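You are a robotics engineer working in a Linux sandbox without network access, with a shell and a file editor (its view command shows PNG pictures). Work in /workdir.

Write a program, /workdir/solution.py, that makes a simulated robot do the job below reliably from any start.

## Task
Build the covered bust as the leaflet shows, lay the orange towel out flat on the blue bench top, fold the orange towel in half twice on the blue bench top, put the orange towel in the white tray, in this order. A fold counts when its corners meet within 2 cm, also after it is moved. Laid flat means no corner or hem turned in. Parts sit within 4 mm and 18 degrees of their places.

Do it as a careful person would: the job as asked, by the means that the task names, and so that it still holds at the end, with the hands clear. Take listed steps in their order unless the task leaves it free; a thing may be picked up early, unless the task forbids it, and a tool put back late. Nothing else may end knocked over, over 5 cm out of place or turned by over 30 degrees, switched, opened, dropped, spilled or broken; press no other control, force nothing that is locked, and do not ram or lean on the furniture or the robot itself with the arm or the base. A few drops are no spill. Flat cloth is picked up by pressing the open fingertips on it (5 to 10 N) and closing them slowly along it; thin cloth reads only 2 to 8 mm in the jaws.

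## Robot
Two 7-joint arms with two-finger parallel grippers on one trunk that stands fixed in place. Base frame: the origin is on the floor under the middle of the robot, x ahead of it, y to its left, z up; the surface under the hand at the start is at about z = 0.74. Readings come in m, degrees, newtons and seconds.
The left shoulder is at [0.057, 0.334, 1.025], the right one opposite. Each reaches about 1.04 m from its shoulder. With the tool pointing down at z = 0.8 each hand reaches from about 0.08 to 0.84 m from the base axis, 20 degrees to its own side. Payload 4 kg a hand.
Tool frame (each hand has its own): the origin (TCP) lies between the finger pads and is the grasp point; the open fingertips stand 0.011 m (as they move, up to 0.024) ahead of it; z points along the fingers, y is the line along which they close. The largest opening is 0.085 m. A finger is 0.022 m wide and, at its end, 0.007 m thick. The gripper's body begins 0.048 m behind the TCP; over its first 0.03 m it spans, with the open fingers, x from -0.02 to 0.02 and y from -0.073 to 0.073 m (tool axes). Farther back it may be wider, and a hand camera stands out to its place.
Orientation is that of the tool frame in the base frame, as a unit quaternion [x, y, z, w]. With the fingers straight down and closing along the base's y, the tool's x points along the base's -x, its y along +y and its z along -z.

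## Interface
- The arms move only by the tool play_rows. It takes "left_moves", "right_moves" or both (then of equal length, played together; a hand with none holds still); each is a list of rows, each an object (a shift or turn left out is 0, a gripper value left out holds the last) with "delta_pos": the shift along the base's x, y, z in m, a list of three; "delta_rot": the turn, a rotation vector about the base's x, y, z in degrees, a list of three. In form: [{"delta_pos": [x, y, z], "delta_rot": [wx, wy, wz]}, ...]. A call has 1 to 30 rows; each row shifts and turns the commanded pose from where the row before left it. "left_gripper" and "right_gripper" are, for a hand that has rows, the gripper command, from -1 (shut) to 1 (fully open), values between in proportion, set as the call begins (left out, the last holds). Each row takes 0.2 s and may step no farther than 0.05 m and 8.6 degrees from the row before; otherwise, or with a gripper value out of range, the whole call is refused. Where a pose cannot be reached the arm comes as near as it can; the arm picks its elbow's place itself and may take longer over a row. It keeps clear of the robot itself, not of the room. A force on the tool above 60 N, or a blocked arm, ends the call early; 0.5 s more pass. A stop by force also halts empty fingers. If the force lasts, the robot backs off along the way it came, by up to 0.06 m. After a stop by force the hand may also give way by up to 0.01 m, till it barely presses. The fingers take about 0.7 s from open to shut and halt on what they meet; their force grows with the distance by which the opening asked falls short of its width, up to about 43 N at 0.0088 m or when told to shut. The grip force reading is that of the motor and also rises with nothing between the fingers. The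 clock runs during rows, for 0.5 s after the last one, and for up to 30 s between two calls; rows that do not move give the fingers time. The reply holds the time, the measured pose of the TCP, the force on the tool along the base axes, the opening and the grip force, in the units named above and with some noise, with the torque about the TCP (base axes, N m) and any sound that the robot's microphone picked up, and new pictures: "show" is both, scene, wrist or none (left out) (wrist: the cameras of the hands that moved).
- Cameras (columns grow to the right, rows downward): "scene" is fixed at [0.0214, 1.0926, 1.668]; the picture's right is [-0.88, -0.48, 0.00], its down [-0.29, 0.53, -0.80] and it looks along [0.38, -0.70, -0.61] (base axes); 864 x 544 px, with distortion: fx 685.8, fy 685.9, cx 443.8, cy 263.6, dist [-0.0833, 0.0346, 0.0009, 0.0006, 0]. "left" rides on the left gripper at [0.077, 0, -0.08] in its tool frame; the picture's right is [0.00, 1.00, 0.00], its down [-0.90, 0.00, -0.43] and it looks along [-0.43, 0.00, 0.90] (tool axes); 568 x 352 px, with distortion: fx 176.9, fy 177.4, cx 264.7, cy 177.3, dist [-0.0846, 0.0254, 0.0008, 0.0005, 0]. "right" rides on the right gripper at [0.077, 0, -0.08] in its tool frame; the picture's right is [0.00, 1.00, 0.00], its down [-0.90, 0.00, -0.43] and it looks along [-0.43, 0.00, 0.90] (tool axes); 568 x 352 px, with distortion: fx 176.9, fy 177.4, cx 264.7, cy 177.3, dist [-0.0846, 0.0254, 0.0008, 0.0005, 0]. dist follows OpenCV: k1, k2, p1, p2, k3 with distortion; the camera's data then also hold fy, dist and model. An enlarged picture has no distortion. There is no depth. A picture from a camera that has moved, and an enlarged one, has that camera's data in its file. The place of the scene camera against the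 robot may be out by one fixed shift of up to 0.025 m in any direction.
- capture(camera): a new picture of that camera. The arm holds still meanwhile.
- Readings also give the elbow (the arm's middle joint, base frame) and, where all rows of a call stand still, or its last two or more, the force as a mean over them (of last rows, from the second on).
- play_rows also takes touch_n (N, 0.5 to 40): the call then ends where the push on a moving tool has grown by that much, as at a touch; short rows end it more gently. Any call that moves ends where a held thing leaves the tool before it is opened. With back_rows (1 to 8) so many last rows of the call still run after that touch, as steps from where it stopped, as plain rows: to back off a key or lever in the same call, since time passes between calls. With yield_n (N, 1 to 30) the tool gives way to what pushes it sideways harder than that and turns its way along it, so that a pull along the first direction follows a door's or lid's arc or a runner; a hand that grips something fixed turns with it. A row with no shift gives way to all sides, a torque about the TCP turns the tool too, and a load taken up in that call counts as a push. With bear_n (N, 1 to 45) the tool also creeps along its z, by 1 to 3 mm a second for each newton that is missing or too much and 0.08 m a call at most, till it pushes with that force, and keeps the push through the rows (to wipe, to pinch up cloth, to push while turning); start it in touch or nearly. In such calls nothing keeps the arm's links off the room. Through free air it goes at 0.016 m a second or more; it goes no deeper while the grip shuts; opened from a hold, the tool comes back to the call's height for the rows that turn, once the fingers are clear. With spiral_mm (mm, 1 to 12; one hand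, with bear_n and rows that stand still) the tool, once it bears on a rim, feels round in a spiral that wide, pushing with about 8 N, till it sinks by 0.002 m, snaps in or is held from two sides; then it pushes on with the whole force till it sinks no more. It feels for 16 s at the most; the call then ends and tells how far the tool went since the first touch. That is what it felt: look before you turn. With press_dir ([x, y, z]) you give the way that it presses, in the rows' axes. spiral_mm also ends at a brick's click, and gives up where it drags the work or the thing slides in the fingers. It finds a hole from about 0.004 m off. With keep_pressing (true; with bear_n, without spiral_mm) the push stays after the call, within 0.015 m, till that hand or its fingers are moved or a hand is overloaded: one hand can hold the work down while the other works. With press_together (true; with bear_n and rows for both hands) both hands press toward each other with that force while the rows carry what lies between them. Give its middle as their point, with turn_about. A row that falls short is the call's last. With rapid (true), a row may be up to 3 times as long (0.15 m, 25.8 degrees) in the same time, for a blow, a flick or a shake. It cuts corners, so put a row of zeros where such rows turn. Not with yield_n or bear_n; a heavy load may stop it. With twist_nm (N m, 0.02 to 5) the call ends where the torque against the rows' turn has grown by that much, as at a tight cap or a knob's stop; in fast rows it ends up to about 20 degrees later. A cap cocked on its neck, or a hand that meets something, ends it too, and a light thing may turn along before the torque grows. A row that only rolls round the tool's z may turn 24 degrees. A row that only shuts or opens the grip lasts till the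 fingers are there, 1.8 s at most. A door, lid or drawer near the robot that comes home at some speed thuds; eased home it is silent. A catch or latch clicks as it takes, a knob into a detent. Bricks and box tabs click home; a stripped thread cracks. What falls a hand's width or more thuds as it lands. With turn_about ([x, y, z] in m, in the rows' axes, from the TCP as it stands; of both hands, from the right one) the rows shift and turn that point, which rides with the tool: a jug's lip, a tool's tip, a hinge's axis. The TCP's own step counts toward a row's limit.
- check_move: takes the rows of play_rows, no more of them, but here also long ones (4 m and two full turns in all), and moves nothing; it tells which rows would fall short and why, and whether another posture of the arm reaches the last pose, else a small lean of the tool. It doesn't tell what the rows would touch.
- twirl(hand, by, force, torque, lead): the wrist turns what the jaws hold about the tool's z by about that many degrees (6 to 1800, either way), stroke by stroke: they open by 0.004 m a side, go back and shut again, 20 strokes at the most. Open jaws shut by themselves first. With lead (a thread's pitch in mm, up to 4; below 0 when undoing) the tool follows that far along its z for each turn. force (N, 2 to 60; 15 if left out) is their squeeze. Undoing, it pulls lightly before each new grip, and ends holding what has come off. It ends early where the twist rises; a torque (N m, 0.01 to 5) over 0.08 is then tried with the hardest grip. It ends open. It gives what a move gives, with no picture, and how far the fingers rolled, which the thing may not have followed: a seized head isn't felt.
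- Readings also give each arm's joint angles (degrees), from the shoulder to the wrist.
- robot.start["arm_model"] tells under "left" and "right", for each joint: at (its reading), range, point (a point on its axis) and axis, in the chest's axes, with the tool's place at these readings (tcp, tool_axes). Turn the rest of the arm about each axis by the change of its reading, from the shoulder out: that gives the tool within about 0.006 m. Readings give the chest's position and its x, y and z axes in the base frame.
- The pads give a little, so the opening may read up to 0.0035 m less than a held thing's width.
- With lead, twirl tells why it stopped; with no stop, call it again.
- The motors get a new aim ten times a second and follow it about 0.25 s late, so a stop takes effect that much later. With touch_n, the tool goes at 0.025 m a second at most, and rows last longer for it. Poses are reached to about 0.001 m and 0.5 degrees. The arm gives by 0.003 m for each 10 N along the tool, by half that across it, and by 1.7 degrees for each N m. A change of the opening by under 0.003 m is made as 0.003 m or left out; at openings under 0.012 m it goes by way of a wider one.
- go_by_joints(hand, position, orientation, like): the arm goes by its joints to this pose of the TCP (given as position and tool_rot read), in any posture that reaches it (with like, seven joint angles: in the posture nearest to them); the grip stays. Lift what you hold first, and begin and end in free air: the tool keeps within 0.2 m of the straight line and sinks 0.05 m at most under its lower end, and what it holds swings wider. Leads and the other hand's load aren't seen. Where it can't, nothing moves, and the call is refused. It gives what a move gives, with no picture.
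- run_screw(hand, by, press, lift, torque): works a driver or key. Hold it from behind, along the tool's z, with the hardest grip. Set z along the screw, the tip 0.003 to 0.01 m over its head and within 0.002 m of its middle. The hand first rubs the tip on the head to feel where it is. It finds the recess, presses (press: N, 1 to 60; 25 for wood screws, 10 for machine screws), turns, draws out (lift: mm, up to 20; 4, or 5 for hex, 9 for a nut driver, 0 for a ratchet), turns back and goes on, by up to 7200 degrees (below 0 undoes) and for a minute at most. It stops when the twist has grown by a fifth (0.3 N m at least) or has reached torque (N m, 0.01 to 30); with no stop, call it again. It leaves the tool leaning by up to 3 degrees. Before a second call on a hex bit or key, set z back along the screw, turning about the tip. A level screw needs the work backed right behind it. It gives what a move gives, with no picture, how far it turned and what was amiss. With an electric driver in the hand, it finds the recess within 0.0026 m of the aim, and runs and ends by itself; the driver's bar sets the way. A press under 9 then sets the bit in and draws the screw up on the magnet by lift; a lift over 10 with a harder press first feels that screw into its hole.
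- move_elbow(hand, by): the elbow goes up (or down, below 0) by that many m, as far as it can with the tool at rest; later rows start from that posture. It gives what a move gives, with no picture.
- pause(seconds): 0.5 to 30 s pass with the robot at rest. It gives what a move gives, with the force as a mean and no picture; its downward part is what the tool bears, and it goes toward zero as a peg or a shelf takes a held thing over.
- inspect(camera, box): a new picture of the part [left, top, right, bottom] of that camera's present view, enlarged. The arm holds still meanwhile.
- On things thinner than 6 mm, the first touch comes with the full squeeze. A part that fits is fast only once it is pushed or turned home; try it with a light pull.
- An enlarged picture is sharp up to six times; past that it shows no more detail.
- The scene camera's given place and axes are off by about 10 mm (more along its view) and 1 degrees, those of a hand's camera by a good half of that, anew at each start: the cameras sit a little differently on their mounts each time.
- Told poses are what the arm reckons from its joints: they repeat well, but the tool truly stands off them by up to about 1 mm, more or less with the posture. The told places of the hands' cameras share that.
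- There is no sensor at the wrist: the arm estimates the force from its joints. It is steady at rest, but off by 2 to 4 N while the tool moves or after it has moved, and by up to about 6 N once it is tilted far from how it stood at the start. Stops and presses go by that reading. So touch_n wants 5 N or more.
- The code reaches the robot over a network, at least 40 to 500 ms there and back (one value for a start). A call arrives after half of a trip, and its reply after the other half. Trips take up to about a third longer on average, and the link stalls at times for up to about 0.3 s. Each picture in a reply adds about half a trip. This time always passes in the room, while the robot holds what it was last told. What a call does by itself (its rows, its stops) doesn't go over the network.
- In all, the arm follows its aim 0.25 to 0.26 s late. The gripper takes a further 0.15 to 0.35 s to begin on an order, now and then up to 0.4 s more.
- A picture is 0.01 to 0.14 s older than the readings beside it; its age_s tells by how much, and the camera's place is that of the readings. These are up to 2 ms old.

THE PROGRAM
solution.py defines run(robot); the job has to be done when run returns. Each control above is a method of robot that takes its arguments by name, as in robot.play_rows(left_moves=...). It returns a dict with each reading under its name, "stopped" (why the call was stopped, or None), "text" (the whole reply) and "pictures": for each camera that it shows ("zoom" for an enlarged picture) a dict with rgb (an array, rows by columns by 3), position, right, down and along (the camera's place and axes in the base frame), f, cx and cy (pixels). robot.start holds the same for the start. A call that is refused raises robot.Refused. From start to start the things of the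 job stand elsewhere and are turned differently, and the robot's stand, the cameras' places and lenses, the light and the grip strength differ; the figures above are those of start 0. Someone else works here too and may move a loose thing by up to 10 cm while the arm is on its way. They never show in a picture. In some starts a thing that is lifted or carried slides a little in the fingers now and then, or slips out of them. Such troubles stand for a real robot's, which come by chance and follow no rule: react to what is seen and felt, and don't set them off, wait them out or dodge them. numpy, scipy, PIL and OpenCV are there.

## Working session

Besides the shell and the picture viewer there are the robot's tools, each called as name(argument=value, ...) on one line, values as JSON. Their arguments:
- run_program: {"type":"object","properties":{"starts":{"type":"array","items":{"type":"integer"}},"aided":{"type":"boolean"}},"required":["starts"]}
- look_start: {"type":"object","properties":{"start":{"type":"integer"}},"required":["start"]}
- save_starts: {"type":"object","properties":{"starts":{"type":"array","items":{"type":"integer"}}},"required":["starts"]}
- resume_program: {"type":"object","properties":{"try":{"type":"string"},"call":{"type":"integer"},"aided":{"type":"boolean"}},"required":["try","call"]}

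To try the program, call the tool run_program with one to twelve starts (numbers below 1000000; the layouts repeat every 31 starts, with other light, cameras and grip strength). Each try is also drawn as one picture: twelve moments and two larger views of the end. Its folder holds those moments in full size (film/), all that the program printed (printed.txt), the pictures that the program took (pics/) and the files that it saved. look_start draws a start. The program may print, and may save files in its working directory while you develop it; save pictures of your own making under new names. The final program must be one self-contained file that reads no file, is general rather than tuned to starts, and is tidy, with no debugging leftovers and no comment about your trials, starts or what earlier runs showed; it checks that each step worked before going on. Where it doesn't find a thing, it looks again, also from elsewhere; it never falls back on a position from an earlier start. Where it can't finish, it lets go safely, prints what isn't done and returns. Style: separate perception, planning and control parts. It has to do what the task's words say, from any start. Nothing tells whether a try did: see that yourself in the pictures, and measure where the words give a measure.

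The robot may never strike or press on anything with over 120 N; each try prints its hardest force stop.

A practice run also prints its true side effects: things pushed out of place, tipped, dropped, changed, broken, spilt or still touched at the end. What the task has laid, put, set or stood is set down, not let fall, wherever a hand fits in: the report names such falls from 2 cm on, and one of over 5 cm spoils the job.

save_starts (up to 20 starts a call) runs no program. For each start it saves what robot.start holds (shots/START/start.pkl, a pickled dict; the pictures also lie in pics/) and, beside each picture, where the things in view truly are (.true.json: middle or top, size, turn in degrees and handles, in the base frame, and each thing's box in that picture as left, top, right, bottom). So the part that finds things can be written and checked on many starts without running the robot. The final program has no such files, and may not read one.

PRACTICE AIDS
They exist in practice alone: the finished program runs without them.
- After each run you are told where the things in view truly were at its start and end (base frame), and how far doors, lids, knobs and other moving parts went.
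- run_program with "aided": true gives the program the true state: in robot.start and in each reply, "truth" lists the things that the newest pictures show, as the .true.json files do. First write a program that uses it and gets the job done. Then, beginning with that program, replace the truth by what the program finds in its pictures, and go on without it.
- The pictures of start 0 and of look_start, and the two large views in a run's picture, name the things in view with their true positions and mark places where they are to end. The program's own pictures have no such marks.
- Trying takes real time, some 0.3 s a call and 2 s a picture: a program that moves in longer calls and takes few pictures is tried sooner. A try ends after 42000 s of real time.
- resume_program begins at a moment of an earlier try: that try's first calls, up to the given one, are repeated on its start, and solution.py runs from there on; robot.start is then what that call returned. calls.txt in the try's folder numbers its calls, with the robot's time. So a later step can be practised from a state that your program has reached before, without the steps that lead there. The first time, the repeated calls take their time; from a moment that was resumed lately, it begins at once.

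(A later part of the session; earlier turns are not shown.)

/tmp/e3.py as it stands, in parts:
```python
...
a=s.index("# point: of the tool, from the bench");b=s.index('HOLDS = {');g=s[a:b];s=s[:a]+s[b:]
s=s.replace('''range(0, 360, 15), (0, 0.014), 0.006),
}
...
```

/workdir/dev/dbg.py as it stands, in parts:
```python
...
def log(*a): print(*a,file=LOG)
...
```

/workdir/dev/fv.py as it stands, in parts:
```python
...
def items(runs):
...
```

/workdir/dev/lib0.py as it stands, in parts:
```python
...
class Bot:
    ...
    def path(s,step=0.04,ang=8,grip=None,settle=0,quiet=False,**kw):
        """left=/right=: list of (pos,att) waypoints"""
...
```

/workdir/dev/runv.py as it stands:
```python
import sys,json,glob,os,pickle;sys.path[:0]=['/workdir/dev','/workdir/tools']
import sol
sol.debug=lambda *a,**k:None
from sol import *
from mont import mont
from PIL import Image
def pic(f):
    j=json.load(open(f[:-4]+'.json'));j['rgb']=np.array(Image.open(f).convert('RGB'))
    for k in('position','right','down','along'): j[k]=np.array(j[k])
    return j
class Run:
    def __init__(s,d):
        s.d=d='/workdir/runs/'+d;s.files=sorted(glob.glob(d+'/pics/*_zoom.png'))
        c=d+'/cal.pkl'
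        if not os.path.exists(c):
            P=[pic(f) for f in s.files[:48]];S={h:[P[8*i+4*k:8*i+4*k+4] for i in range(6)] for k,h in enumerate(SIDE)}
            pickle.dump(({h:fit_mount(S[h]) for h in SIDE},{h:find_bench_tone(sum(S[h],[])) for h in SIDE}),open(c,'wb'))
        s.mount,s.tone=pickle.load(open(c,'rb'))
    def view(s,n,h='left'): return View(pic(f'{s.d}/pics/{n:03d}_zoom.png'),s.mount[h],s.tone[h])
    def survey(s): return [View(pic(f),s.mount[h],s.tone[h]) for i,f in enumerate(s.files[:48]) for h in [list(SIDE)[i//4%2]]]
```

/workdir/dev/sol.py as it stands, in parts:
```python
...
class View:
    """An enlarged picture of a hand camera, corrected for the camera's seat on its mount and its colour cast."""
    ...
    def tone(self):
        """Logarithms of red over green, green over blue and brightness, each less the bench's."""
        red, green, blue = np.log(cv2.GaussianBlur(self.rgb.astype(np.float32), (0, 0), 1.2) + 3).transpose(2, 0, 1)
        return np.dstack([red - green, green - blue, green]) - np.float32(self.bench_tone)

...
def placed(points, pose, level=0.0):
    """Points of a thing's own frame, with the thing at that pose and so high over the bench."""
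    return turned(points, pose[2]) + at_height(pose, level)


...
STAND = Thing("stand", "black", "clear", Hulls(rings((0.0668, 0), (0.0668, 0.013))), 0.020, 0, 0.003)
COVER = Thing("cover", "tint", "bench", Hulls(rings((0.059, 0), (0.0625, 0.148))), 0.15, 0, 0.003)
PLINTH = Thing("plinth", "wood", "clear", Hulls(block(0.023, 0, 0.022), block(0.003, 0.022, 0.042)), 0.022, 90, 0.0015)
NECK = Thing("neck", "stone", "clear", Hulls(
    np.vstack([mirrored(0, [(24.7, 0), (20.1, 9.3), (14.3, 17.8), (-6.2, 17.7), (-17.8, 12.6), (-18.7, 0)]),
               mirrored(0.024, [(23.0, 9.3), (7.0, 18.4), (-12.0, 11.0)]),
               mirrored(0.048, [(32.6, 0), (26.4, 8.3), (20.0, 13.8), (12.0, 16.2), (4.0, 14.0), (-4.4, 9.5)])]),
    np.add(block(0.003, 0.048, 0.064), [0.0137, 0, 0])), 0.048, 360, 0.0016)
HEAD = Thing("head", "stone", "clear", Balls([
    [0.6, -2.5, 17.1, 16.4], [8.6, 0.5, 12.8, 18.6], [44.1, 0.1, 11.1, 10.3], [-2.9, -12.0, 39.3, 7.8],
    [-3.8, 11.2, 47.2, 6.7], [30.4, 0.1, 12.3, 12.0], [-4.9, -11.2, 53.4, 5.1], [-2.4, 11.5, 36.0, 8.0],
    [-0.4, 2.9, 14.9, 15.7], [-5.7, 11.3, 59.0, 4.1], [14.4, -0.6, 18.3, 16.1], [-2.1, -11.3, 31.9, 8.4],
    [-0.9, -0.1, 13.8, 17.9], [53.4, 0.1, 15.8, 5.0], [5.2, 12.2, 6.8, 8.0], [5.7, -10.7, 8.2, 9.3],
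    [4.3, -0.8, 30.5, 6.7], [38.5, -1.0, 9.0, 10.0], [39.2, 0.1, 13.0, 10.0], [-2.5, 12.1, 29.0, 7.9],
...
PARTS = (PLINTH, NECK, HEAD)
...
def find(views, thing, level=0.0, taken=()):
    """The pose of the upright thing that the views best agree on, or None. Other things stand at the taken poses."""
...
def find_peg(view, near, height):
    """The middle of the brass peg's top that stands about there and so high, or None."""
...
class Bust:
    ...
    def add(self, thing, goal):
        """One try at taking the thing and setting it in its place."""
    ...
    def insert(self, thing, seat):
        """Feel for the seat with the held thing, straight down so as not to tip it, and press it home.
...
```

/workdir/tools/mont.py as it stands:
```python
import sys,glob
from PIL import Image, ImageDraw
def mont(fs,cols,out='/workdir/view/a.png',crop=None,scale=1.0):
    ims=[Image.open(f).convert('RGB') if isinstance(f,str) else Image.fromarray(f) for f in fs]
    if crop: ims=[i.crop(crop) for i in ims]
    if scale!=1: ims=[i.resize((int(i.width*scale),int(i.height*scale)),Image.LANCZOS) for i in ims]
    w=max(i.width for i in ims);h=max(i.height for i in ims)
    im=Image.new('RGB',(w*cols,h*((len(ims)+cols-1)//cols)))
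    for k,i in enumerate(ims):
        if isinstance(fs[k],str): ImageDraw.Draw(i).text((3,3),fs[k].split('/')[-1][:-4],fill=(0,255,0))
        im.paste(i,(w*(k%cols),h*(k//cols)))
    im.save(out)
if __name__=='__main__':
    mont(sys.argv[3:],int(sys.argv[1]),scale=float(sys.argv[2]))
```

```bash
cd /workdir && grep -v "STOP.*as was asked" runs/116_start2/log.txt | cut -d'|' -f1,2 | sed 's/ j7.*//' | cut -c1-150 | grep -v "nose\|peg \|surveyed \(stand\|cover\|head\)\|sight stand" | sed -n 12,75p; echo; grep -v "STOP.*as was asked" runs/116_start7/log.txt | grep -v "probe\|nose\|surveyed \(stand\|cover\)\|sight stand" | sed 's/ j7.*//' | cut -c1-150 | sed -n 42,70p
```

```text
#87 t141 carried True | w 46.1 F [0.0, -1.0, 0.2]
#88 t141 bare stand 0.00 | w 46.1 F [0.0, -1.0, 0.2]
#91 t148 probe [0. 0.] [-0.8  0.  11.7] | w 46.1 F [0.4, -0.8, -1.0]
#92 t150 pressed [-0.7 -0.2  0.5] | w 46.1 F [-6.6, 1.5, 15.2]
#93 t152 pressed [-0.8 -0.5 -3.6] | w 46.1 F [-10.6, 1.6, 21.1]
#95 t156 released plinth true-est [-1.1 -0.2] z 0 yaw -0.2 tilt 0 | w 66.1 F [-0.9, -1.7, -0.5]
#97 t159 seated plinth 1.00 | w 85.1 F [0.7, -0.7, 1.2]
#99 t163 sight neck true-est [-3.4  0.8] z 0 yaw -2.5 tilt 0 | w 85.1 F [0.5, 0.4, 0.3]
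#102 t172 bare neck 0.00 | w 58.0 F [0.4, -1.0, -0.5]
#105 t180 gripped | w 37.3 F [-0.5, -0.6, 0.4]
  SHORT left hand out of reach, approached as far as the arm can: row 3 (row 3: the arm would meet the other arm; short by 0.007 m and 7.0 degrees)
#110 TOPPLED neck
  SHORT left hand out of reach, approached as far as the arm can: row 1 (row 1: the arm would meet the other arm; short by 0.034 m and 2.0 degrees)
  SHORT left hand out of reach, approached as far as the arm can: row 1 (row 1: the arm would meet the other arm; short by 0.034 m and 2.0 degrees)
  SHORT left hand out of reach, approached as far as the arm can: row 1 (row 1: the arm would meet the other arm; short by 0.04 m and 0.0 degrees)
#172 t245 surveyed neck true-est [-131.8 -315.3] z -19 yaw 95.3 tilt 107 | w 85.1 F [0.1, -0.7, -0.2]
#174 t254 seated plinth 1.00 | w 85.1 F [0.4, -0.9, 0.7]
#176 t258 sight neck None | w 85.1 F [0.6, -0.8, -0.4]
#178 t260 sight neck None | w 85.1 F [0.4, -0.8, 0.0]
#236 t312 surveyed neck true-est [-13.9  -5.4] z -19 yaw -68.7 tilt 107 | w 85.1 F [-0.2, -0.5, 1.0]
#238 t320 sight neck None | w 85.1 F [0.6, -1.1, 0.4]
#240 t323 sight neck None | w 85.1 F [0.3, -0.9, 0.4]
#248 t336 fallen [ 441.5 -116.9] (array([-83.6, -45.6, -30.5]), array([ 398.9, -148.8,  740.5])) neck true-est [-9.9 -3.9] z -19 yaw -137.0 tilt 107 |
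#252 t346 righting [ 425.2 -127.   773.3] [210.  52.  30.] [567.9 372.1 770.7] [238.8 -26.1 -40. ] 37 | w 85.1 F [0.1, -0.6, 0.3]
#257 t367 righting grip | w 37.6 F [-0.2, -1.4, 0.3]
#261 t382 righting set [-0.4 -0.2 -0.5] | w 37.3 F [0.5, -0.9, -0.9]
#265 t390 sight neck true-est [-3.2 -0.9] z 0 yaw -2.6 tilt 0 | w 85.1 F [1.0, -0.2, -0.3]
#265 t390 grasp [0. 0. 0.] gap 0.032 | w 85.1 F [1.0, -0.2, -0.3]
#268 t399 bare neck 0.00 | w 58.3 F [-0.1, -0.8, -0.4]
#271 t406 gripped | w 37.3 F [0.1, -0.7, 0.8]
#272 t410 carried True | w 37.3 F [-0.6, -1.9, -1.2]
#273 t410 bare stand 0.00 | w 37.3 F [-0.6, -1.9, -1.2]
#276 t418 probe [0. 0.] [-0.1 -0.2 18.1] | w 37.3 F [-0.9, 0.4, -0.4]
#277 t420 pressed [ 0.1  1.1 16.9] | w 37.3 F [-6.7, 3.4, 13.5]
#278 t422 pressed [-0.7  2.8  2.6] | w 37.6 F [-10.8, 5.8, 17.6]
#280 t426 released neck true-est [-30.8  49.5] z -40 yaw -88.2 tilt 123 | w 58.9 F [0.6, -0.1, 0.0]
#282 t429 seated neck 0.15 | w 85.1 F [0.4, -0.2, 0.0]
#284 t431 seated neck 0.07 | w 85.1 F [0.7, -0.7, 0.1]
#284 t431 seated plinth 0.95 | w 85.1 F [0.7, -0.7, 0.1]
#352 t509 fallen [713.8 168. ] (array([-38.6,  74.7, -54.1]), array([676.6, 132.3, 762.6])) neck true-est [-27.   -0.1] z 2 yaw 1.0 tilt 123 | w 85.1 
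#356 t520 righting [696.8 162.6 811.1] [110.   0.   0.] [565.1 346.2 777.4] [110.  -21.9  42.4] 41 | w 85.1 F [-0.2, -1.1, 0.7]
#361 t537 righting grip | w 42.8 F [-0.4, -0.9, 1.4]
#365 t549 righting set [-0.   0.4  1.1] | w 42.8 F [1.8, -0.2, 0.3]
#369 t557 sight neck None | w 85.1 F [0.0, -0.3, 0.2]
#371 t560 sight neck None | w 85.1 F [-0.3, -0.3, 0.1]
#429 t614 surveyed neck true-est [-19.1  12. ] z -13 yaw -173.7 tilt 88 | w 85.1 F [0.2, 0.4, 0.4]
#431 t622 sight neck None | w 85.1 F [-0.5, -0.6, 0.2]
#433 t624 sight neck None | w 85.1 F [-0.7, -1.0, 0.4]
#441 t642 fallen [558.3 370.3] (array([-45.4,  89.1,   0.7]), array([534.9, 338.2, 741.8])) neck true-est [-11.9   4.9] z -13 yaw 27.0 tilt 88 | w 85.
#445 t653 righting [553.5 382.4 777.6] [110.   16.4 -45.1] [567.7 344.8 776.1] [114.3 -24.   34.6] 40 | w 85.1 F [-0.7, 0.0, 0.2]
#450 t671 righting grip | w 40.3 F [-0.4, -1.5, -0.2]
#454 t682 righting set [0.  0.1 0.1] | w 40.3 F [0.9, -0.2, 1.0]
#458 t690 sight neck true-est [-2.7 -0.8] z 0 yaw -1.7 tilt 0 | w 84.8 F [-0.7, -1.0, -0.3]
#458 t690 grasp [0. 0. 0.] gap 0.033 | w 84.8 F [-0.7, -1.0, -0.3]
#460 t694 bare neck 0.00 | w 58.0 F [-1.0, -0.6, -0.8]
#463 t702 gripped | w 37.3 F [-0.7, -0.5, 0.2]
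#464 t706 carried True | w 37.3 F [-0.4, -0.9, -0.5]
#465 t706 bare stand 0.00 | w 37.3 F [-0.4, -0.9, -0.5]
#468 t714 probe [0. 0.] [-0.2 -0.4 18.6] | w 37.3 F [-1.0, -1.2, 0.4]
#469 t716 pressed [-0.6  3.8 12.7] | w 37.3 F [-5.7, 4.7, 8.4]
#470 t718 pressed [-0.4  3.1  1.7] | w 37.6 F [-10.4, 6.0, 16.4]
#472 t722 released neck true-est [-106.1   78.8] z -48 yaw -1.2 tilt 94 | w 58.0 F [0.1, -1.0, 0.3]
#474 t724 seated neck 0.06 | w 85.1 F [-0.1, -1.7, -0.3]
#476 t727 seated neck 0.04 | w 85.1 F [-0.5, -0.7, -0.3]

#206 t334 gone | w 58.0 F [-0.6, -0.4, 0.2]
#208 t338 seated plinth 0.91 | w 85.1 F [-0.6, -0.3, -0.5]
#208 t338 peg None | w 85.1 F [-0.6, -0.3, -0.5]
#210 t341 sight neck true-est [0.4 2.5] z 0 yaw -0.5 tilt 0 | w 85.1 F [-0.8, -0.2, 1.2]
#212 t344 sight neck true-est [-0.  2.] z 0 yaw -1.0 tilt 0 | w 85.1 F [0.7, 0.4, -0.1]
#212 t344 grasp [180.   0.   0.] gap 0.033 | w 85.1 F [0.7, 0.4, -0.1]
#214 t348 bare neck 0.00 | w 58.0 F [-0.3, -0.4, 0.0]
#217 t355 gripped | w 37.3 F [0.2, -0.8, 1.1]
#218 t362 carried True | w 36.7 F [-0.2, 0.1, -0.8]
#219 t362 bare stand 0.00 | w 36.7 F [-0.2, 0.1, -0.8]
#280 t493 pressed [ 2.4 -5.  34.9] | w 36.7 F [-1.8, 0.4, 13.0]
#284 t500 pressed [-1.1 -5.2 34.9] | w 36.7 F [-3.1, 0.3, 14.4]
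#297 t528 pressed [ 0.4 -5.9 34.5] | w 36.7 F [-4.6, 0.6, 14.9]
#304 t542 pressed [ 4.9 -4.  34.5] | w 36.7 F [-4.8, 0.1, 14.9]
#311 t556 pressed [-3.6 -3.4 34.5] | w 36.7 F [-4.2, 0.5, 13.9]
#314 t564 carried True | w 36.7 F [-0.2, -1.2, -0.6]
#319 t575 seated plinth 0.91 | w 85.1 F [-0.3, 0.2, 0.4]
#319 t575 peg None | w 85.1 F [-0.3, 0.2, 0.4]
#321 t578 sight neck true-est [0.4 2.3] z 0 yaw -1.8 tilt 0 | w 85.1 F [-0.6, -0.2, -1.1]
#321 t578 grasp [180.   0.   0.] gap 0.033 | w 85.1 F [-0.6, -0.2, -1.1]
#323 t582 bare neck 0.00 | w 58.0 F [-1.0, 0.9, -0.2]
#326 t589 gripped | w 37.3 F [0.4, 0.6, 1.6]
#327 t596 carried True | w 37.3 F [-0.3, 0.1, -1.5]
#328 t596 bare stand 0.00 | w 37.3 F [-0.3, 0.1, -1.5]
#418 t794 carried True | w 36.7 F [-0.7, 0.0, -0.6]
#423 t804 seated plinth 0.90 | w 85.1 F [-0.1, -0.2, -0.3]
#423 t804 peg None | w 85.1 F [-0.1, -0.2, -0.3]
#425 t808 sight neck true-est [0.6 2.4] z 0 yaw -1.3 tilt 0 | w 85.1 F [-0.7, 0.1, -0.3]
#425 t808 grasp [180.   0.   0.] gap 0.033 | w 85.1 F [-0.7, 0.1, -0.3]
```

```bash
cd /workdir && grep -H "released" runs/1[01]*_start*/log.txt runs/09*_start*/log.txt | awk '{for(i=1;i<=NF;i++) if($i=="tilt" && $(i+1)>8) print}' | cut -c1-140; grep -h "released" runs/1[01]*_start*/log.txt runs/09*_start*/log.txt | awk '{print $4}' | sort | uniq -c; grep "sight\|peg" runs/116_start2/log.txt | cut -c1-100 | head -8; python3 - <<'E'
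import sys;sys.path.insert(0,'/workdir/dev')
from runv import *
np.set_printoptions(precision=1,suppress=True,linewidth=200)
for d in sorted(glob.glob('/workdir/runs/11[46]_start*')):
    R=Run(os.path.basename(d));L=[l for l in open(d+'/log.txt') if 'sight' in l and 'true-est' in l]
    f=lambda k:next((l.split('true-est')[1].split('z')[0] for l in L if 'sight '+k in l),'')
    print(d[-11:],R.mount['left']*[1e3,1e3,1e3,57,57,57],f('stand'),f('plinth'),f('neck'),f('head'),f('cover'))
E
```

```text
runs/106_start29/log.txt:#98 t146 released neck true-est [-2.9 10. ] z 1 yaw -6.9 tilt 24 | w 58.4 F [-2.0, -2.3, -3.5] j7 71
runs/108_start36/log.txt:#96 t142 released neck true-est [-155.4  158.4] z -61 yaw -58.8 tilt 107 | w 58.2 F [0.2, -1.2, -0.7] j7 65
runs/116_start1/log.txt:#155 t164 released plinth true-est [2.9 0.6] z -12 yaw -0.1 tilt 127 | w 66.0 F [-0.4, 1.1, -1.8] j7 -101
runs/116_start2/log.txt:#280 t426 released neck true-est [-30.8  49.5] z -40 yaw -88.2 tilt 123 | w 58.9 F [0.6, -0.1, 0.0] j7 72
runs/116_start2/log.txt:#472 t722 released neck true-est [-106.1   78.8] z -48 yaw -1.2 tilt 94 | w 58.0 F [0.1, -1.0, 0.3] j7 73
runs/116_start2/log.txt:#575 t889 released neck true-est [-100.    77.7] z -48 yaw 27.8 tilt 94 | w 58.9 F [-0.5, -0.5, 0.0] j7 70
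runs/116_start7/log.txt:#96 t155 released plinth true-est [2.3 2.5] z -12 yaw 0.0 tilt 127 | w 66.1 F [-1.0, 0.7, -1.7] j7 96
runs/116_start7/log.txt:#604 t1194 released neck true-est [33.7 49.3] z -34 yaw 59.0 tilt 88 | w 58.3 F [-0.8, -1.5, -2.0] j7 -77
     33 cover
     40 head
     49 neck
     48 plinth
#60 t71 sight stand true-est [-2.6  0.9] z 0 yaw 90.0 tilt 0 | w 85.1 F [-1.1, -0.7, 0.5] j7 77
#60 t71 peg [-0.   0.5] | w 85.1 F [-1.1, -0.7, 0.5] j7 77
#62 t74 sight plinth true-est [-2.2  0.4] z 0 yaw -0.3 tilt 0 | w 85.1 F [0.9, -1.4, -0.7] j7 58
#75 t110 sight stand true-est [-2.5  0.6] z 0 yaw 90.0 tilt 0 | w 85.1 F [0.7, -1.1, -0.3] j7 80
#75 t110 peg [-0.   0.6] | w 85.1 F [0.7, -1.1, -0.3] j7 80
#77 t113 sight plinth true-est [-2.2  0.3] z 0 yaw 0.2 tilt 0 | w 85.1 F [0.9, -1.6, 1.3] j7 64
#79 t115 sight plinth true-est [-2.3  0.3] z 0 yaw 0.1 tilt 0 | w 85.1 F [-1.0, -1.7, 0.2] j7 65
#97 t159 sight stand true-est [-2.9 -0.7] z 0 yaw 90.0 tilt 0 | w 85.1 F [0.7, -0.7, 1.2] j7 -77
114_start38 [-3.2 -0.3 -4.6  0.  -0.3  0.5]  [1.5 0.4]   [ 1.6 -0.6]   [ 2.1 -1.2]   [ 1.4 -1.1]   [ 1.7 -0.4] 
114_start62 [-3.8 -4.9  9.   0.5 -0.4 -0.2]  [ 0.7 -1.7]   [ 0.6 -1.9]   [ 1.6 -1.9]   [-0.5 -1.8]   [ 1.4 -2.5] 
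114_start63 [-0.4 -2.4  0.7 -0.3 -0.1  0.2]  [0.3 1.5]   [0.5 0.3]   [0.  0.2]   [ 1.2 -0. ]   [0.2 0.1] 
114_start64 [-2.1  1.1  2.4  0.2  0.4 -0.1]  [ 0.2 -0.1]   [ 0.  -0.6]   [-0.6  0.1]   [-0.3 -1.6]   [ 0.3 -1.5] 
114_start65 [-3.3  4.7 -9.7  0.5  0.   0.4]  [0.7 0.5]   [ 1.1 -1.2]   [ 0.8 -0.3]   [ 0.2 -1.3]   [ 0.8 -0.6] 
114_start66 [-0.8 -6.8 -2.5 -0.6 -0.3 -0.1]  [-2.1  0.4]   [-2.  -0.1]   [-1.4 -0.4]   [-1.6 -0.5]   [-1.3 -0.6] 
114_start67 [ 6.8  1.   4.6 -0.3 -0.4 -0.6]  [ 1.6 -0.1]   [ 1.4 -0.1]   [ 1.6 -0.8]   [ 1.7 -1.4]   [ 1.9 -0.8] 
114_start68 [ 1.2  2.  14.5 -0.1  0.9 -0.2]  [-0.8  1.8]   [-0.5  0.3]   [-0.3  0.4]   [-0.2  1.4]   [-0.7  0.4] 
114_start70 [-5.5  1.6  9.5 -0.1  0.  -0.2]  [-1.3  0.1]   [-0.2 -1. ]   [-1.7 -0.8]   [-1.1 -1.1]   [-0.7  0.1] 
114_start71 [ 0.3  0.7 -2.9  0.5 -0.3 -0.2]  [-1.6  2.4]   [-1.9  1.6]   [-1.   1.7]   [-1.9  2.3]   [-1.1  1.9] 
114_start72 [-5.4 -0.3 -4.5  0.3  0.1  0.1]  [-0.2 -0.6]   [ 0.3 -1.1]   [ 0.7 -1.3]   [ 0.2 -2.2]   [ 0.1 -0.7] 
114_start73 [-1.2 -3.8  9.3 -0.1 -0.  -0.1]  [-0.9  1.1]   [-0.7 -0.1]   [-0.7  0.4]   [-1.4  0.2]   [-1.  -0.5] 
/116_start0 [ 0.2  0.6 -1.4  0.   0.  -0.4]  [ 0.4 -0.2]   [ 0.1 -1. ]   [ 1.  -1.1]   [-0.3 -0.6]   [ 0.9 -0.7] 
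/116_start1 [ 3.2 -4.2 -3.3  0.5  0.6 -0.2]  [0.7 2.5]   [0.9 1.4]   [0.1 1.5]   
116_start13 [-1.2  8.7 -8.9 -1.  -0.1  0.2]  [2.1 0. ]   [ 2.2 -0.7]   [ 3.1 -0.5]   [ 1.9 -0.3]   [ 1.4 -1. ] 
/116_start2 [-3.6 -2.8  4.3  0.1 -0.4  0.3]  [-2.6  0.9]   [-2.2  0.4]   [-3.4  0.8]   [-2.7 -0.8]   [-2.3 -1.2] 
116_start22 [-2.5  2.5 -9.4 -0.7  0.1  0.5]  [ 0.8 -0.6]   [ 1.2 -1.7]   [ 0.8 -1.5]   [ 1.  -0.4]   [ 0.4 -1.1] 
116_start27 [-1.6 -2.4  2.8  0.4 -0.3 -0. ]  [ 0.  -0.1]   [ 0.  -0.7]   [ 0.5 -0.7]   
116_start29 [-4.1  4.4  7.9 -0.6  0.2  0.6]  [0.4 0.4]   [ 0.  -0.9]    
/116_start3 [-1.3  5.2  6.2  0.6 -0.3 -0.3]  [0.6 0.9]   [ 1.4 -0.9]   [0.9 0.2]   [ 1.  -0.8]  
/116_start4 [ 5.7 -1.8 -1.5 -0.2  0.5 -0.1]  [-0.1  0.2]   [ 0.4 -0.2]   [ 1.1 -0.8]   [ 0.8 -1.1]   [-0.2 -1. ] 
/116_start5 [-6.2  3.1  2.1 -0.8  0.  -0.5]  [0.8 2.1]   [1.2 1.9]   [1.  1.7]   [1.2 0.5]   [1.6 2.9] 
/116_start7 [-3.1  2.9 -6.2 -0.3  0.3  0.6]  [0.7 3. ]   [0.4 2.2]   [1.2 1.6]   [0.5 1.2]  
/116_start8 [ 3.4  4.6  6.8 -0.2  0.6 -0.1]  [ 1.2 -0.2]   [ 1.5 -1.2]   [ 0.9 -0.8]   [ 1.4 -1.6]  
```

```bash
cd /workdir && cat > tools/probes.py <<'E'
import re,glob,sys
out=[]
for f in sorted(sum([glob.glob(f'/workdir/runs/{p}_start*/log.txt') for p in sys.argv[1:]],[])):
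    seq=[];g=''
    for l in open(f):
        if ' grasp ' in l: g=l.split('grasp')[1].split('gap')[0].strip();seq=[]
        if ' probe ' in l or ' pressed ' in l:
            v=[float(x) for x in re.findall(r'\[([^\]]*)\]',l.split('|')[0])[-1].split()];seq.append(('P' if 'probe' in l else '')+(f'{v[2]:.1f}'+(f'({v[0]:.0f},{v[1]:.0f})' if abs(v[0])+abs(v[1])>2 else '')))
        if ' released ' in l and 'cover' not in l:
            out.append((l.split()[3],f.split('/')[-2].replace('_start',':'),'T'+l.split('tilt')[1].split()[0] if 'tilt' in l else '',re.sub(r'[ .]+',' ',g),' '.join(seq[-9:]),'w'+l.split('| w')[1].split()[0]))
for o in sorted(out):
    if o[0] in('neck',) or len(o[4].split())>3: print(*o[:5])
E
python3 tools/probes.py '09?' '1??'
```

```text
head 108:43 T0 [0 0 0 ] P14.6 14.3 P13.6(-0,-3) P16.5(-0,3) P14.2 13.9(2,-1) P0.2(-2,-2) 0.1(-2,-2) 0.0(-1,-2)
head 108:60 T0 [180 -0 -6 ] P15.2 P15.4 P16.2(-0,-2) P2.1(-2,1) 2.0(-2,1) 1.9
head 114:64 T0 [0 0 0 ] P16.4 P0.8(0,-2) 0.6(1,-2) 0.4(1,-2)
head 114:66 T0 [180 0 0 ] P15.9 P2.4 2.1 2.0
head 114:70 T0 [180 0 0 ] P14.2 14.1 P13.9 P14.8 P0.5(-1,1) 0.4(-1,1) 0.3
head 116:2 T0 [180 0 0 ] P14.1 14.0 P13.8(-0,2) P15.1 P0.6(-1,1) 0.4(-1,1) 0.4
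neck 106:0 T0 [0 0 0 ] P20.2 P0.4(1,-3) 0.2(1,-3) 0.2(1,-3)
neck 106:1 T0 [0 0 0 ] P3.4 3.1 3.0
neck 106:12 T0 [180 0 0 ] P0.5 0.4 -1.1
neck 106:13 T0 [0 0 0 ] P21.1 P1.2(1,-3) 1.0(1,-3) 0.9(1,-3)
neck 106:2 T0 [0 0 0 ] P-0.0 -0.4 -6.1
neck 106:24 T0 [0 0 0 ] P1.2 0.8 -11.2
neck 106:27 T0 [180 0 0 ] P0.5 0.2 0.2
neck 106:29 T0 [ 0 -24 0 ] P0.1 -0.0 -0.1
neck 106:29 T24 [ 0 12 -6 ] P18.3 9.7(-2,2) 9.3(-2,2)
neck 106:3 T0 [180 0 0 ] P1.1 1.0 0.9
neck 106:5 T0 [ 0 24 -6 ] P16.3 0.2 0.1
neck 106:7 T0 [0 0 0 ] P7.3 5.4(1,3) 5.1(1,3)
neck 106:9 T0 [ 0 -24 0 ] P-0.0 -0.1 -0.2
neck 108:31 T0 [0 0 0 ] P0.7 0.6 0.6
neck 108:32 T0 [0 0 0 ] P0.6(1,-1) 0.3(1,-2) 0.1(2,-2)
neck 108:33 T0 [0 0 0 ] P0.4 0.4 -0.1
neck 108:34 T0 [180 0 0 ] P0.4 0.3 -0.6
neck 108:36 T0 [0 0 0 ] P0.3 0.1 -0.1
neck 108:36 T107 [ 0 24 -6 ] P17.8 14.8(-1,3) 6.4(-1,4)
neck 108:38 T0 [0 0 0 ] P18.3 1.2(2,-1) 1.1(2,-1)
neck 108:43 T0 [180 0 0 ] P18.5 17.6 P17.3(-1,2) P18.0 P2.0(-1,2) 0.5 0.1
neck 108:55 T0 [0 0 0 ] P5.2 0.2 0.2
neck 108:58 T0 [180 0 0 ] P3.7 3.5 3.4
neck 108:60 T0 [ 0 12 -6 ] P20.5(-2,-1) 20.2(-2,-1) P22.3(3,1) P19.9(-2,-0) 11.0(-3,0) 10.5(-3,-0) P11.0(-2,-1) 10.0(-3,-2) 9.5(-3,-2)
neck 114:38 T0 [0 0 0 ] P0.7(1,-1) 0.5(2,-1) 0.4(2,-1)
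neck 114:62 T0 [0 0 0 ] P2.5(1,-2) 2.0(1,-2) 1.7(2,-2)
neck 114:63 T0 [0 0 0 ] P4.4 3.3 3.1
neck 114:64 T0 [0 0 0 ] P1.0 1.0 1.2
neck 114:65 T0 [180 0 0 ] P16.9 0.1 0.1
neck 114:66 T0 [0 0 0 ] P0.4 0.3 0.3
neck 114:67 T0 [ 0 24 -6 ] P1.0 0.9 0.8
neck 114:68 T0 [ 0 -24 0 ] P0.5 0.5 0.5
neck 114:70 T0 [0 0 0 ] P16.7 0.2 -0.1
neck 114:71 T0 [ 0 -24 0 ] P0.2 0.1 -3.9
neck 114:72 T0 [0 0 0 ] P0.2 -0.3 -0.4
neck 114:73 T0 [ 0 24 0 ] P16.9 -0.1 -1.6
neck 116:0 T0 [0 0 0 ] P22.4 P2.1(-0,-3) 1.7(0,-3) 1.8(0,-3)
neck 116:13 T0 [0 0 0 ] P0.9 -0.2 -0.2(1,-1)
neck 116:2 T0 [0 0 0 ] P18.2 0.5 -3.3
neck 116:2 T123 [0 0 0 ] P18.1 16.9 2.6(-1,3)
neck 116:2 T94 [0 0 0 ] P18.6 12.7(-1,4) 1.7(-0,3)
neck 116:2 T94 [0 0 0 ] P18.8 9.0(0,3) 1.8
neck 116:22 T0 [0 0 0 ] P1.0 0.9 0.8(1,-1)
neck 116:3 T0 [0 0 0 ] P0.9 0.2 0.1(1,-1)
neck 116:4 T0 [0 0 0 ] P18.4(1,-1) 18.2 P17.5(0,-2) P20.2(0,2) P19.0(2,-2) 18.6(2,-2) P1.1(-1,-1) 0.6(-1,-2) 0.9(-0,-2)
neck 116:5 T0 [0 0 0 ] P4.4 4.3 4.3
neck 116:7 T0 [0 0 0 ] P0.4 0.2 -0.1
neck 116:7 T88 [180 0 0 ] P28.5(0,-4) P31.9(3,0) P31.6(-4,1) P29.6(4,2) 28.6(5,3) 23.2(6,6) P24.4(3,-3) 20.6(6,-0) -6.0(4,1)
neck 116:8 T0 [0 0 0 ] P1.3 1.0(1,-1) 0.8(2,-2)
plinth 106:2 T0 [90 0 0 ] P12.0 11.5 P12.3(1,-2) P11.6 P12.4(1,-1) P-0.3 -1.0 -3.8
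plinth 108:60 T0 [ 0 12 0 ] P13.6 P15.7(0,2) P13.9(0,-2) 0.9(-0,-2) 0.6(0,-2)
plinth 114:70 T0 [180 0 0 ] P15.7 P15.1(-0,2) P17.7(0,-3) P4.0(-2,1) 3.4(-1,2) 3.1
plinth 114:73 T0 [0 0 0 ] P12.3 12.0 P14.5(-0,-3) P11.6 0.3 -4.2
plinth 116:3 T0 [270 6 24 ] P13.3 P15.5(-0,3) P13.0(-1,-1) 13.3(-1,-2) P4.1 2.4(-1,1) 1.6
```

```bash
cd /workdir && cat > dev/cv.py <<'E'
from runv import *
import re
np.set_printoptions(precision=1,suppress=True,linewidth=200)
TH={t.name:t for t in (*PARTS,COVER,STAND)};res={}
for d in sorted(glob.glob('/workdir/runs/114_start*')+glob.glob('/workdir/runs/116_start*')+glob.glob('/workdir/runs/108_start*')):
    R=Run(os.path.basename(d));calls=[l.split() for l in open(d+'/calls.txt') if l[0].isdigit()];idx={int(c[0]):i for i,c in enumerate(c for c in calls if c[3]=='inspect')}
    V=lambda n:View(pic(R.files[idx[n]]),R.mount['left'],R.tone['left'])
    last={};o=[];seen=set()
    for l in open(d+'/log.txt'):
        m=re.match(r'#(\d+) t\d+ (sight|bare) (\w+) (.*)',l)
        if not m or m[3] in('stand','cover') or m[3] in seen: continue
        n,t=int(m[1]),TH[m[3]]
        if m[2]=='sight' and 'true-est' in l: last[t.name]=(n,np.array(re.search(r'\[(.*?)\]',l)[1].split(),float))
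        elif m[2]=='bare' and t.name in last and float(m[4].split()[0])<0.1:
            seen.add(t.name);n0,e=last[t.name];v0=V(n0);p0=find([v0],t);p=find([V(n)],t)
            if p0 is None: continue
            peg='' if t is HEAD else '' if find_peg(v0,placed([0.0137*(t is NECK),0,0],p0),0.042 if t is PLINTH else 0.064) is not None else ' NOPEG'
            e2=None if p is None else e-1000*(p-p0)[:2];o.append(f'{t.name} {e} {e2}{peg}');res.setdefault(t.name,[]).append((e,e2))
    print(d[-11:],*o,sep=' | ')
for k,v in res.items(): print(k,len(v),sum(b is None for a,b in v),np.sqrt(np.mean([[a@a,b@b] for a,b in v if b is not None],axis=0)))
E
python3 dev/cv.py
```

```text
108_start31 | plinth [0.8 0.9] [0.4 1.2] | neck [1.4 1.1] [0.6 1.3] | head [0.5 0.8] [0.4 1.4]
108_start32 | plinth [0.3 0.4] [0.2 0.2] | neck [-0.3  1. ] [-0.1  0.4] | head [ 1.1 -0.2] [ 0.9 -0.1]
108_start33 | plinth [-1.5  1.4] [-1.   0.1] | neck [-1.3  1.7] [-1.   1.2] | head [-1.3 -0.8] [-0.4  0. ]
108_start34 | plinth [-0.2 -0.1] [0.3 0.1] | neck [-0.6  0.9] [0.1 0.8] | head [-1.4  0.4] [-0.6  0. ]
108_start35 | plinth [-0.   1.2] [0.1 1.4] | neck [1.  0.6] [0.2 0.4]
108_start36 | plinth [0.5 1.4] [0.2 1.2] | neck [0.5 0.4] [0.4 0.9] | head [0.1 0.3] [0.1 0.9]
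108_start38 | plinth [ 1.5 -0.8] [ 1.1 -0.6] | neck [ 1.8 -1. ] [ 1.2 -0.8] | head [ 1.4 -0.9] [ 1.2 -0.8]
108_start43 | plinth [-1.2 -0.2] [-1.   0.1] | neck [-0.8  0.3] [-1.1  0.3] | head [-1.9  0.6] [-1.1  0.1]
108_start44 | plinth [0.2 0.7] [-0.   0.3] | neck [-0.1  1. ] [-0.5  0.8]
108_start55 | plinth [1.8 0.4] [1.7 1. ] | neck [ 1.2 -0.5] [1.2 0.7] | head [ 1.3 -0.1] [1.2 0.8]
108_start58 | plinth [-1.  -0.1] [-1. -0.] | neck [-0.6 -0.3] [-0.2  0.6] | head [-0.1  0.8] [-0.6  0.4]
108_start60 | plinth [-0.5 -1.3] [-0.6 -1.3] | neck [-0.2 -0.6] [ 0.1 -1.1] | head [-0.6 -1.9] [-0.6 -1.3]
114_start38 | plinth [ 1.6 -0.6] [ 1.1 -0.7] | neck [ 2.1 -1.2] [ 1.2 -0.6] | head [ 1.4 -1.1] [ 1.5 -0.7]
114_start62 | plinth [ 0.6 -1.9] [ 0.3 -1.9] | neck [ 1.6 -1.9] [ 1.4 -1.8] | head [-0.5 -1.8] [-0.3 -1.8]
114_start63 | plinth [0.5 0.3] [0.7 0.8] | neck [0.  0.2] [-0.1  0.5] | head [ 1.2 -0. ] [1.3 0.2]
114_start64 | plinth [ 0.1 -1. ] [-0.2 -0.8] | neck [-0.6  0.1] [-0.6 -0.1] | head [-0.3 -1.6] [ 0.1 -1.3]
114_start65 | plinth [ 1.1 -1.2] [ 1.2 -0.8] | neck [ 0.8 -0.3] [-0.2 -2. ] | head [ 0.2 -1.3] [ 0.9 -1. ]
114_start66 | plinth [-2.  -0.1] [-1.7  0. ] | neck [-1.4 -0.4] [-1.1 -0.3] | head [-1.6 -0.5] [-1.6 -0.8]
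114_start67 | plinth [ 1.4 -0.1] [ 1.3 -0.7] | neck [ 1.6 -0.8] [ 0.9 -0.4] | head [ 1.7 -1.4] [ 0.9 -1.3]
114_start68 | plinth [-0.5  0.3] [-0.3  0.8] | neck [-0.3  0.4] [-0.7  1. ] | head [-0.2  1.4] [-0.2  1.3]
114_start70 | plinth [-0.2 -1. ] [0.3 0.1] | neck [-1.7 -0.8] [-0.6  0.1] | head [-1.1 -1.1] [-0.7 -0.2]
114_start71 | plinth [-1.9  1.6] [-1.4  1.3] | neck [-1.   1.7] [-1.5  1.5] | head [-1.9  2.3] [-1.8  2.1]
114_start72 | plinth [ 0.3 -1.1] [ 0.5 -1. ] | neck [ 0.7 -1.3] [ 0.7 -1.2] | head [ 0.2 -2.2] [ 0.4 -1.8]
114_start73 | plinth [-0.7 -0.1] [-0.5 -0. ] | neck [-0.7  0.4] [-0.8  0.8] | head [-1.4  0.2] [-1.1 -0. ]
/116_start0 | plinth [ 0.1 -1. ] [-0.4 -0.6] | neck [ 1.  -1.1] [0.4 0.2] | head [-0.3 -0.6] [0.1 0. ]
/116_start1 | plinth [0.9 1.4] [0.9 1.3] | neck [0.1 1.5] [0.6 1.7]
116_start13 | plinth [ 2.2 -0.7] [ 1.6 -0.7] | neck [ 3.1 -0.5] [ 3.2 -0.1] | head [ 1.9 -0.3] [ 1.6 -0.1]
/116_start2 | plinth [-2.2  0.4] [-2.2 -0.3] | neck [-3.4  0.8] [-2.5  0.4] | head [-2.7 -0.8] [-2.5 -0.6]
116_start22 | plinth [ 1.2 -1.7] [ 1.2 -1.6] | neck [ 0.8 -1.5] [ 1.7 -1.3] | head [ 1.  -0.4] [ 1.1 -0.4]
116_start27 | plinth [ 0.  -0.7] [ 0.1 -0.6] | neck [ 0.5 -0.7] [ 1.  -0.1]
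116_start29 | plinth [ 0.  -0.9] [-0.4 -1.1]
/116_start3 | plinth [ 1.4 -0.9] [ 1.4 -0.5] | neck [0.9 0.2] [ 1.6 -0.1] | head [ 1.  -0.8] [ 0.7 -0.3]
/116_start4 | plinth [ 0.4 -0.2] [-0.1 -0.3] | neck [ 1.1 -0.8] [ 0.4 -1.3] | head [ 0.8 -1.1] [ 0.5 -1.1]
/116_start5 | plinth [1.2 1.9] [1.7 2.3] | neck [1.  1.7] [1.4 1.4] | head [1.2 0.5] [1.3 1.1]
/116_start7 | plinth [0.4 2.2] [0.5 1.9]
/116_start8 | plinth [ 1.5 -1.2] [ 1.3 -0.1] | neck [ 0.9 -0.8] [ 1.  -0.6] | head [ 1.4 -1.6] [ 1.2 -0.8]
plinth 36 0 [1.5 1.4]
neck 34 0 [1.6 1.5]
head 30 0 [1.7 1.4]
```

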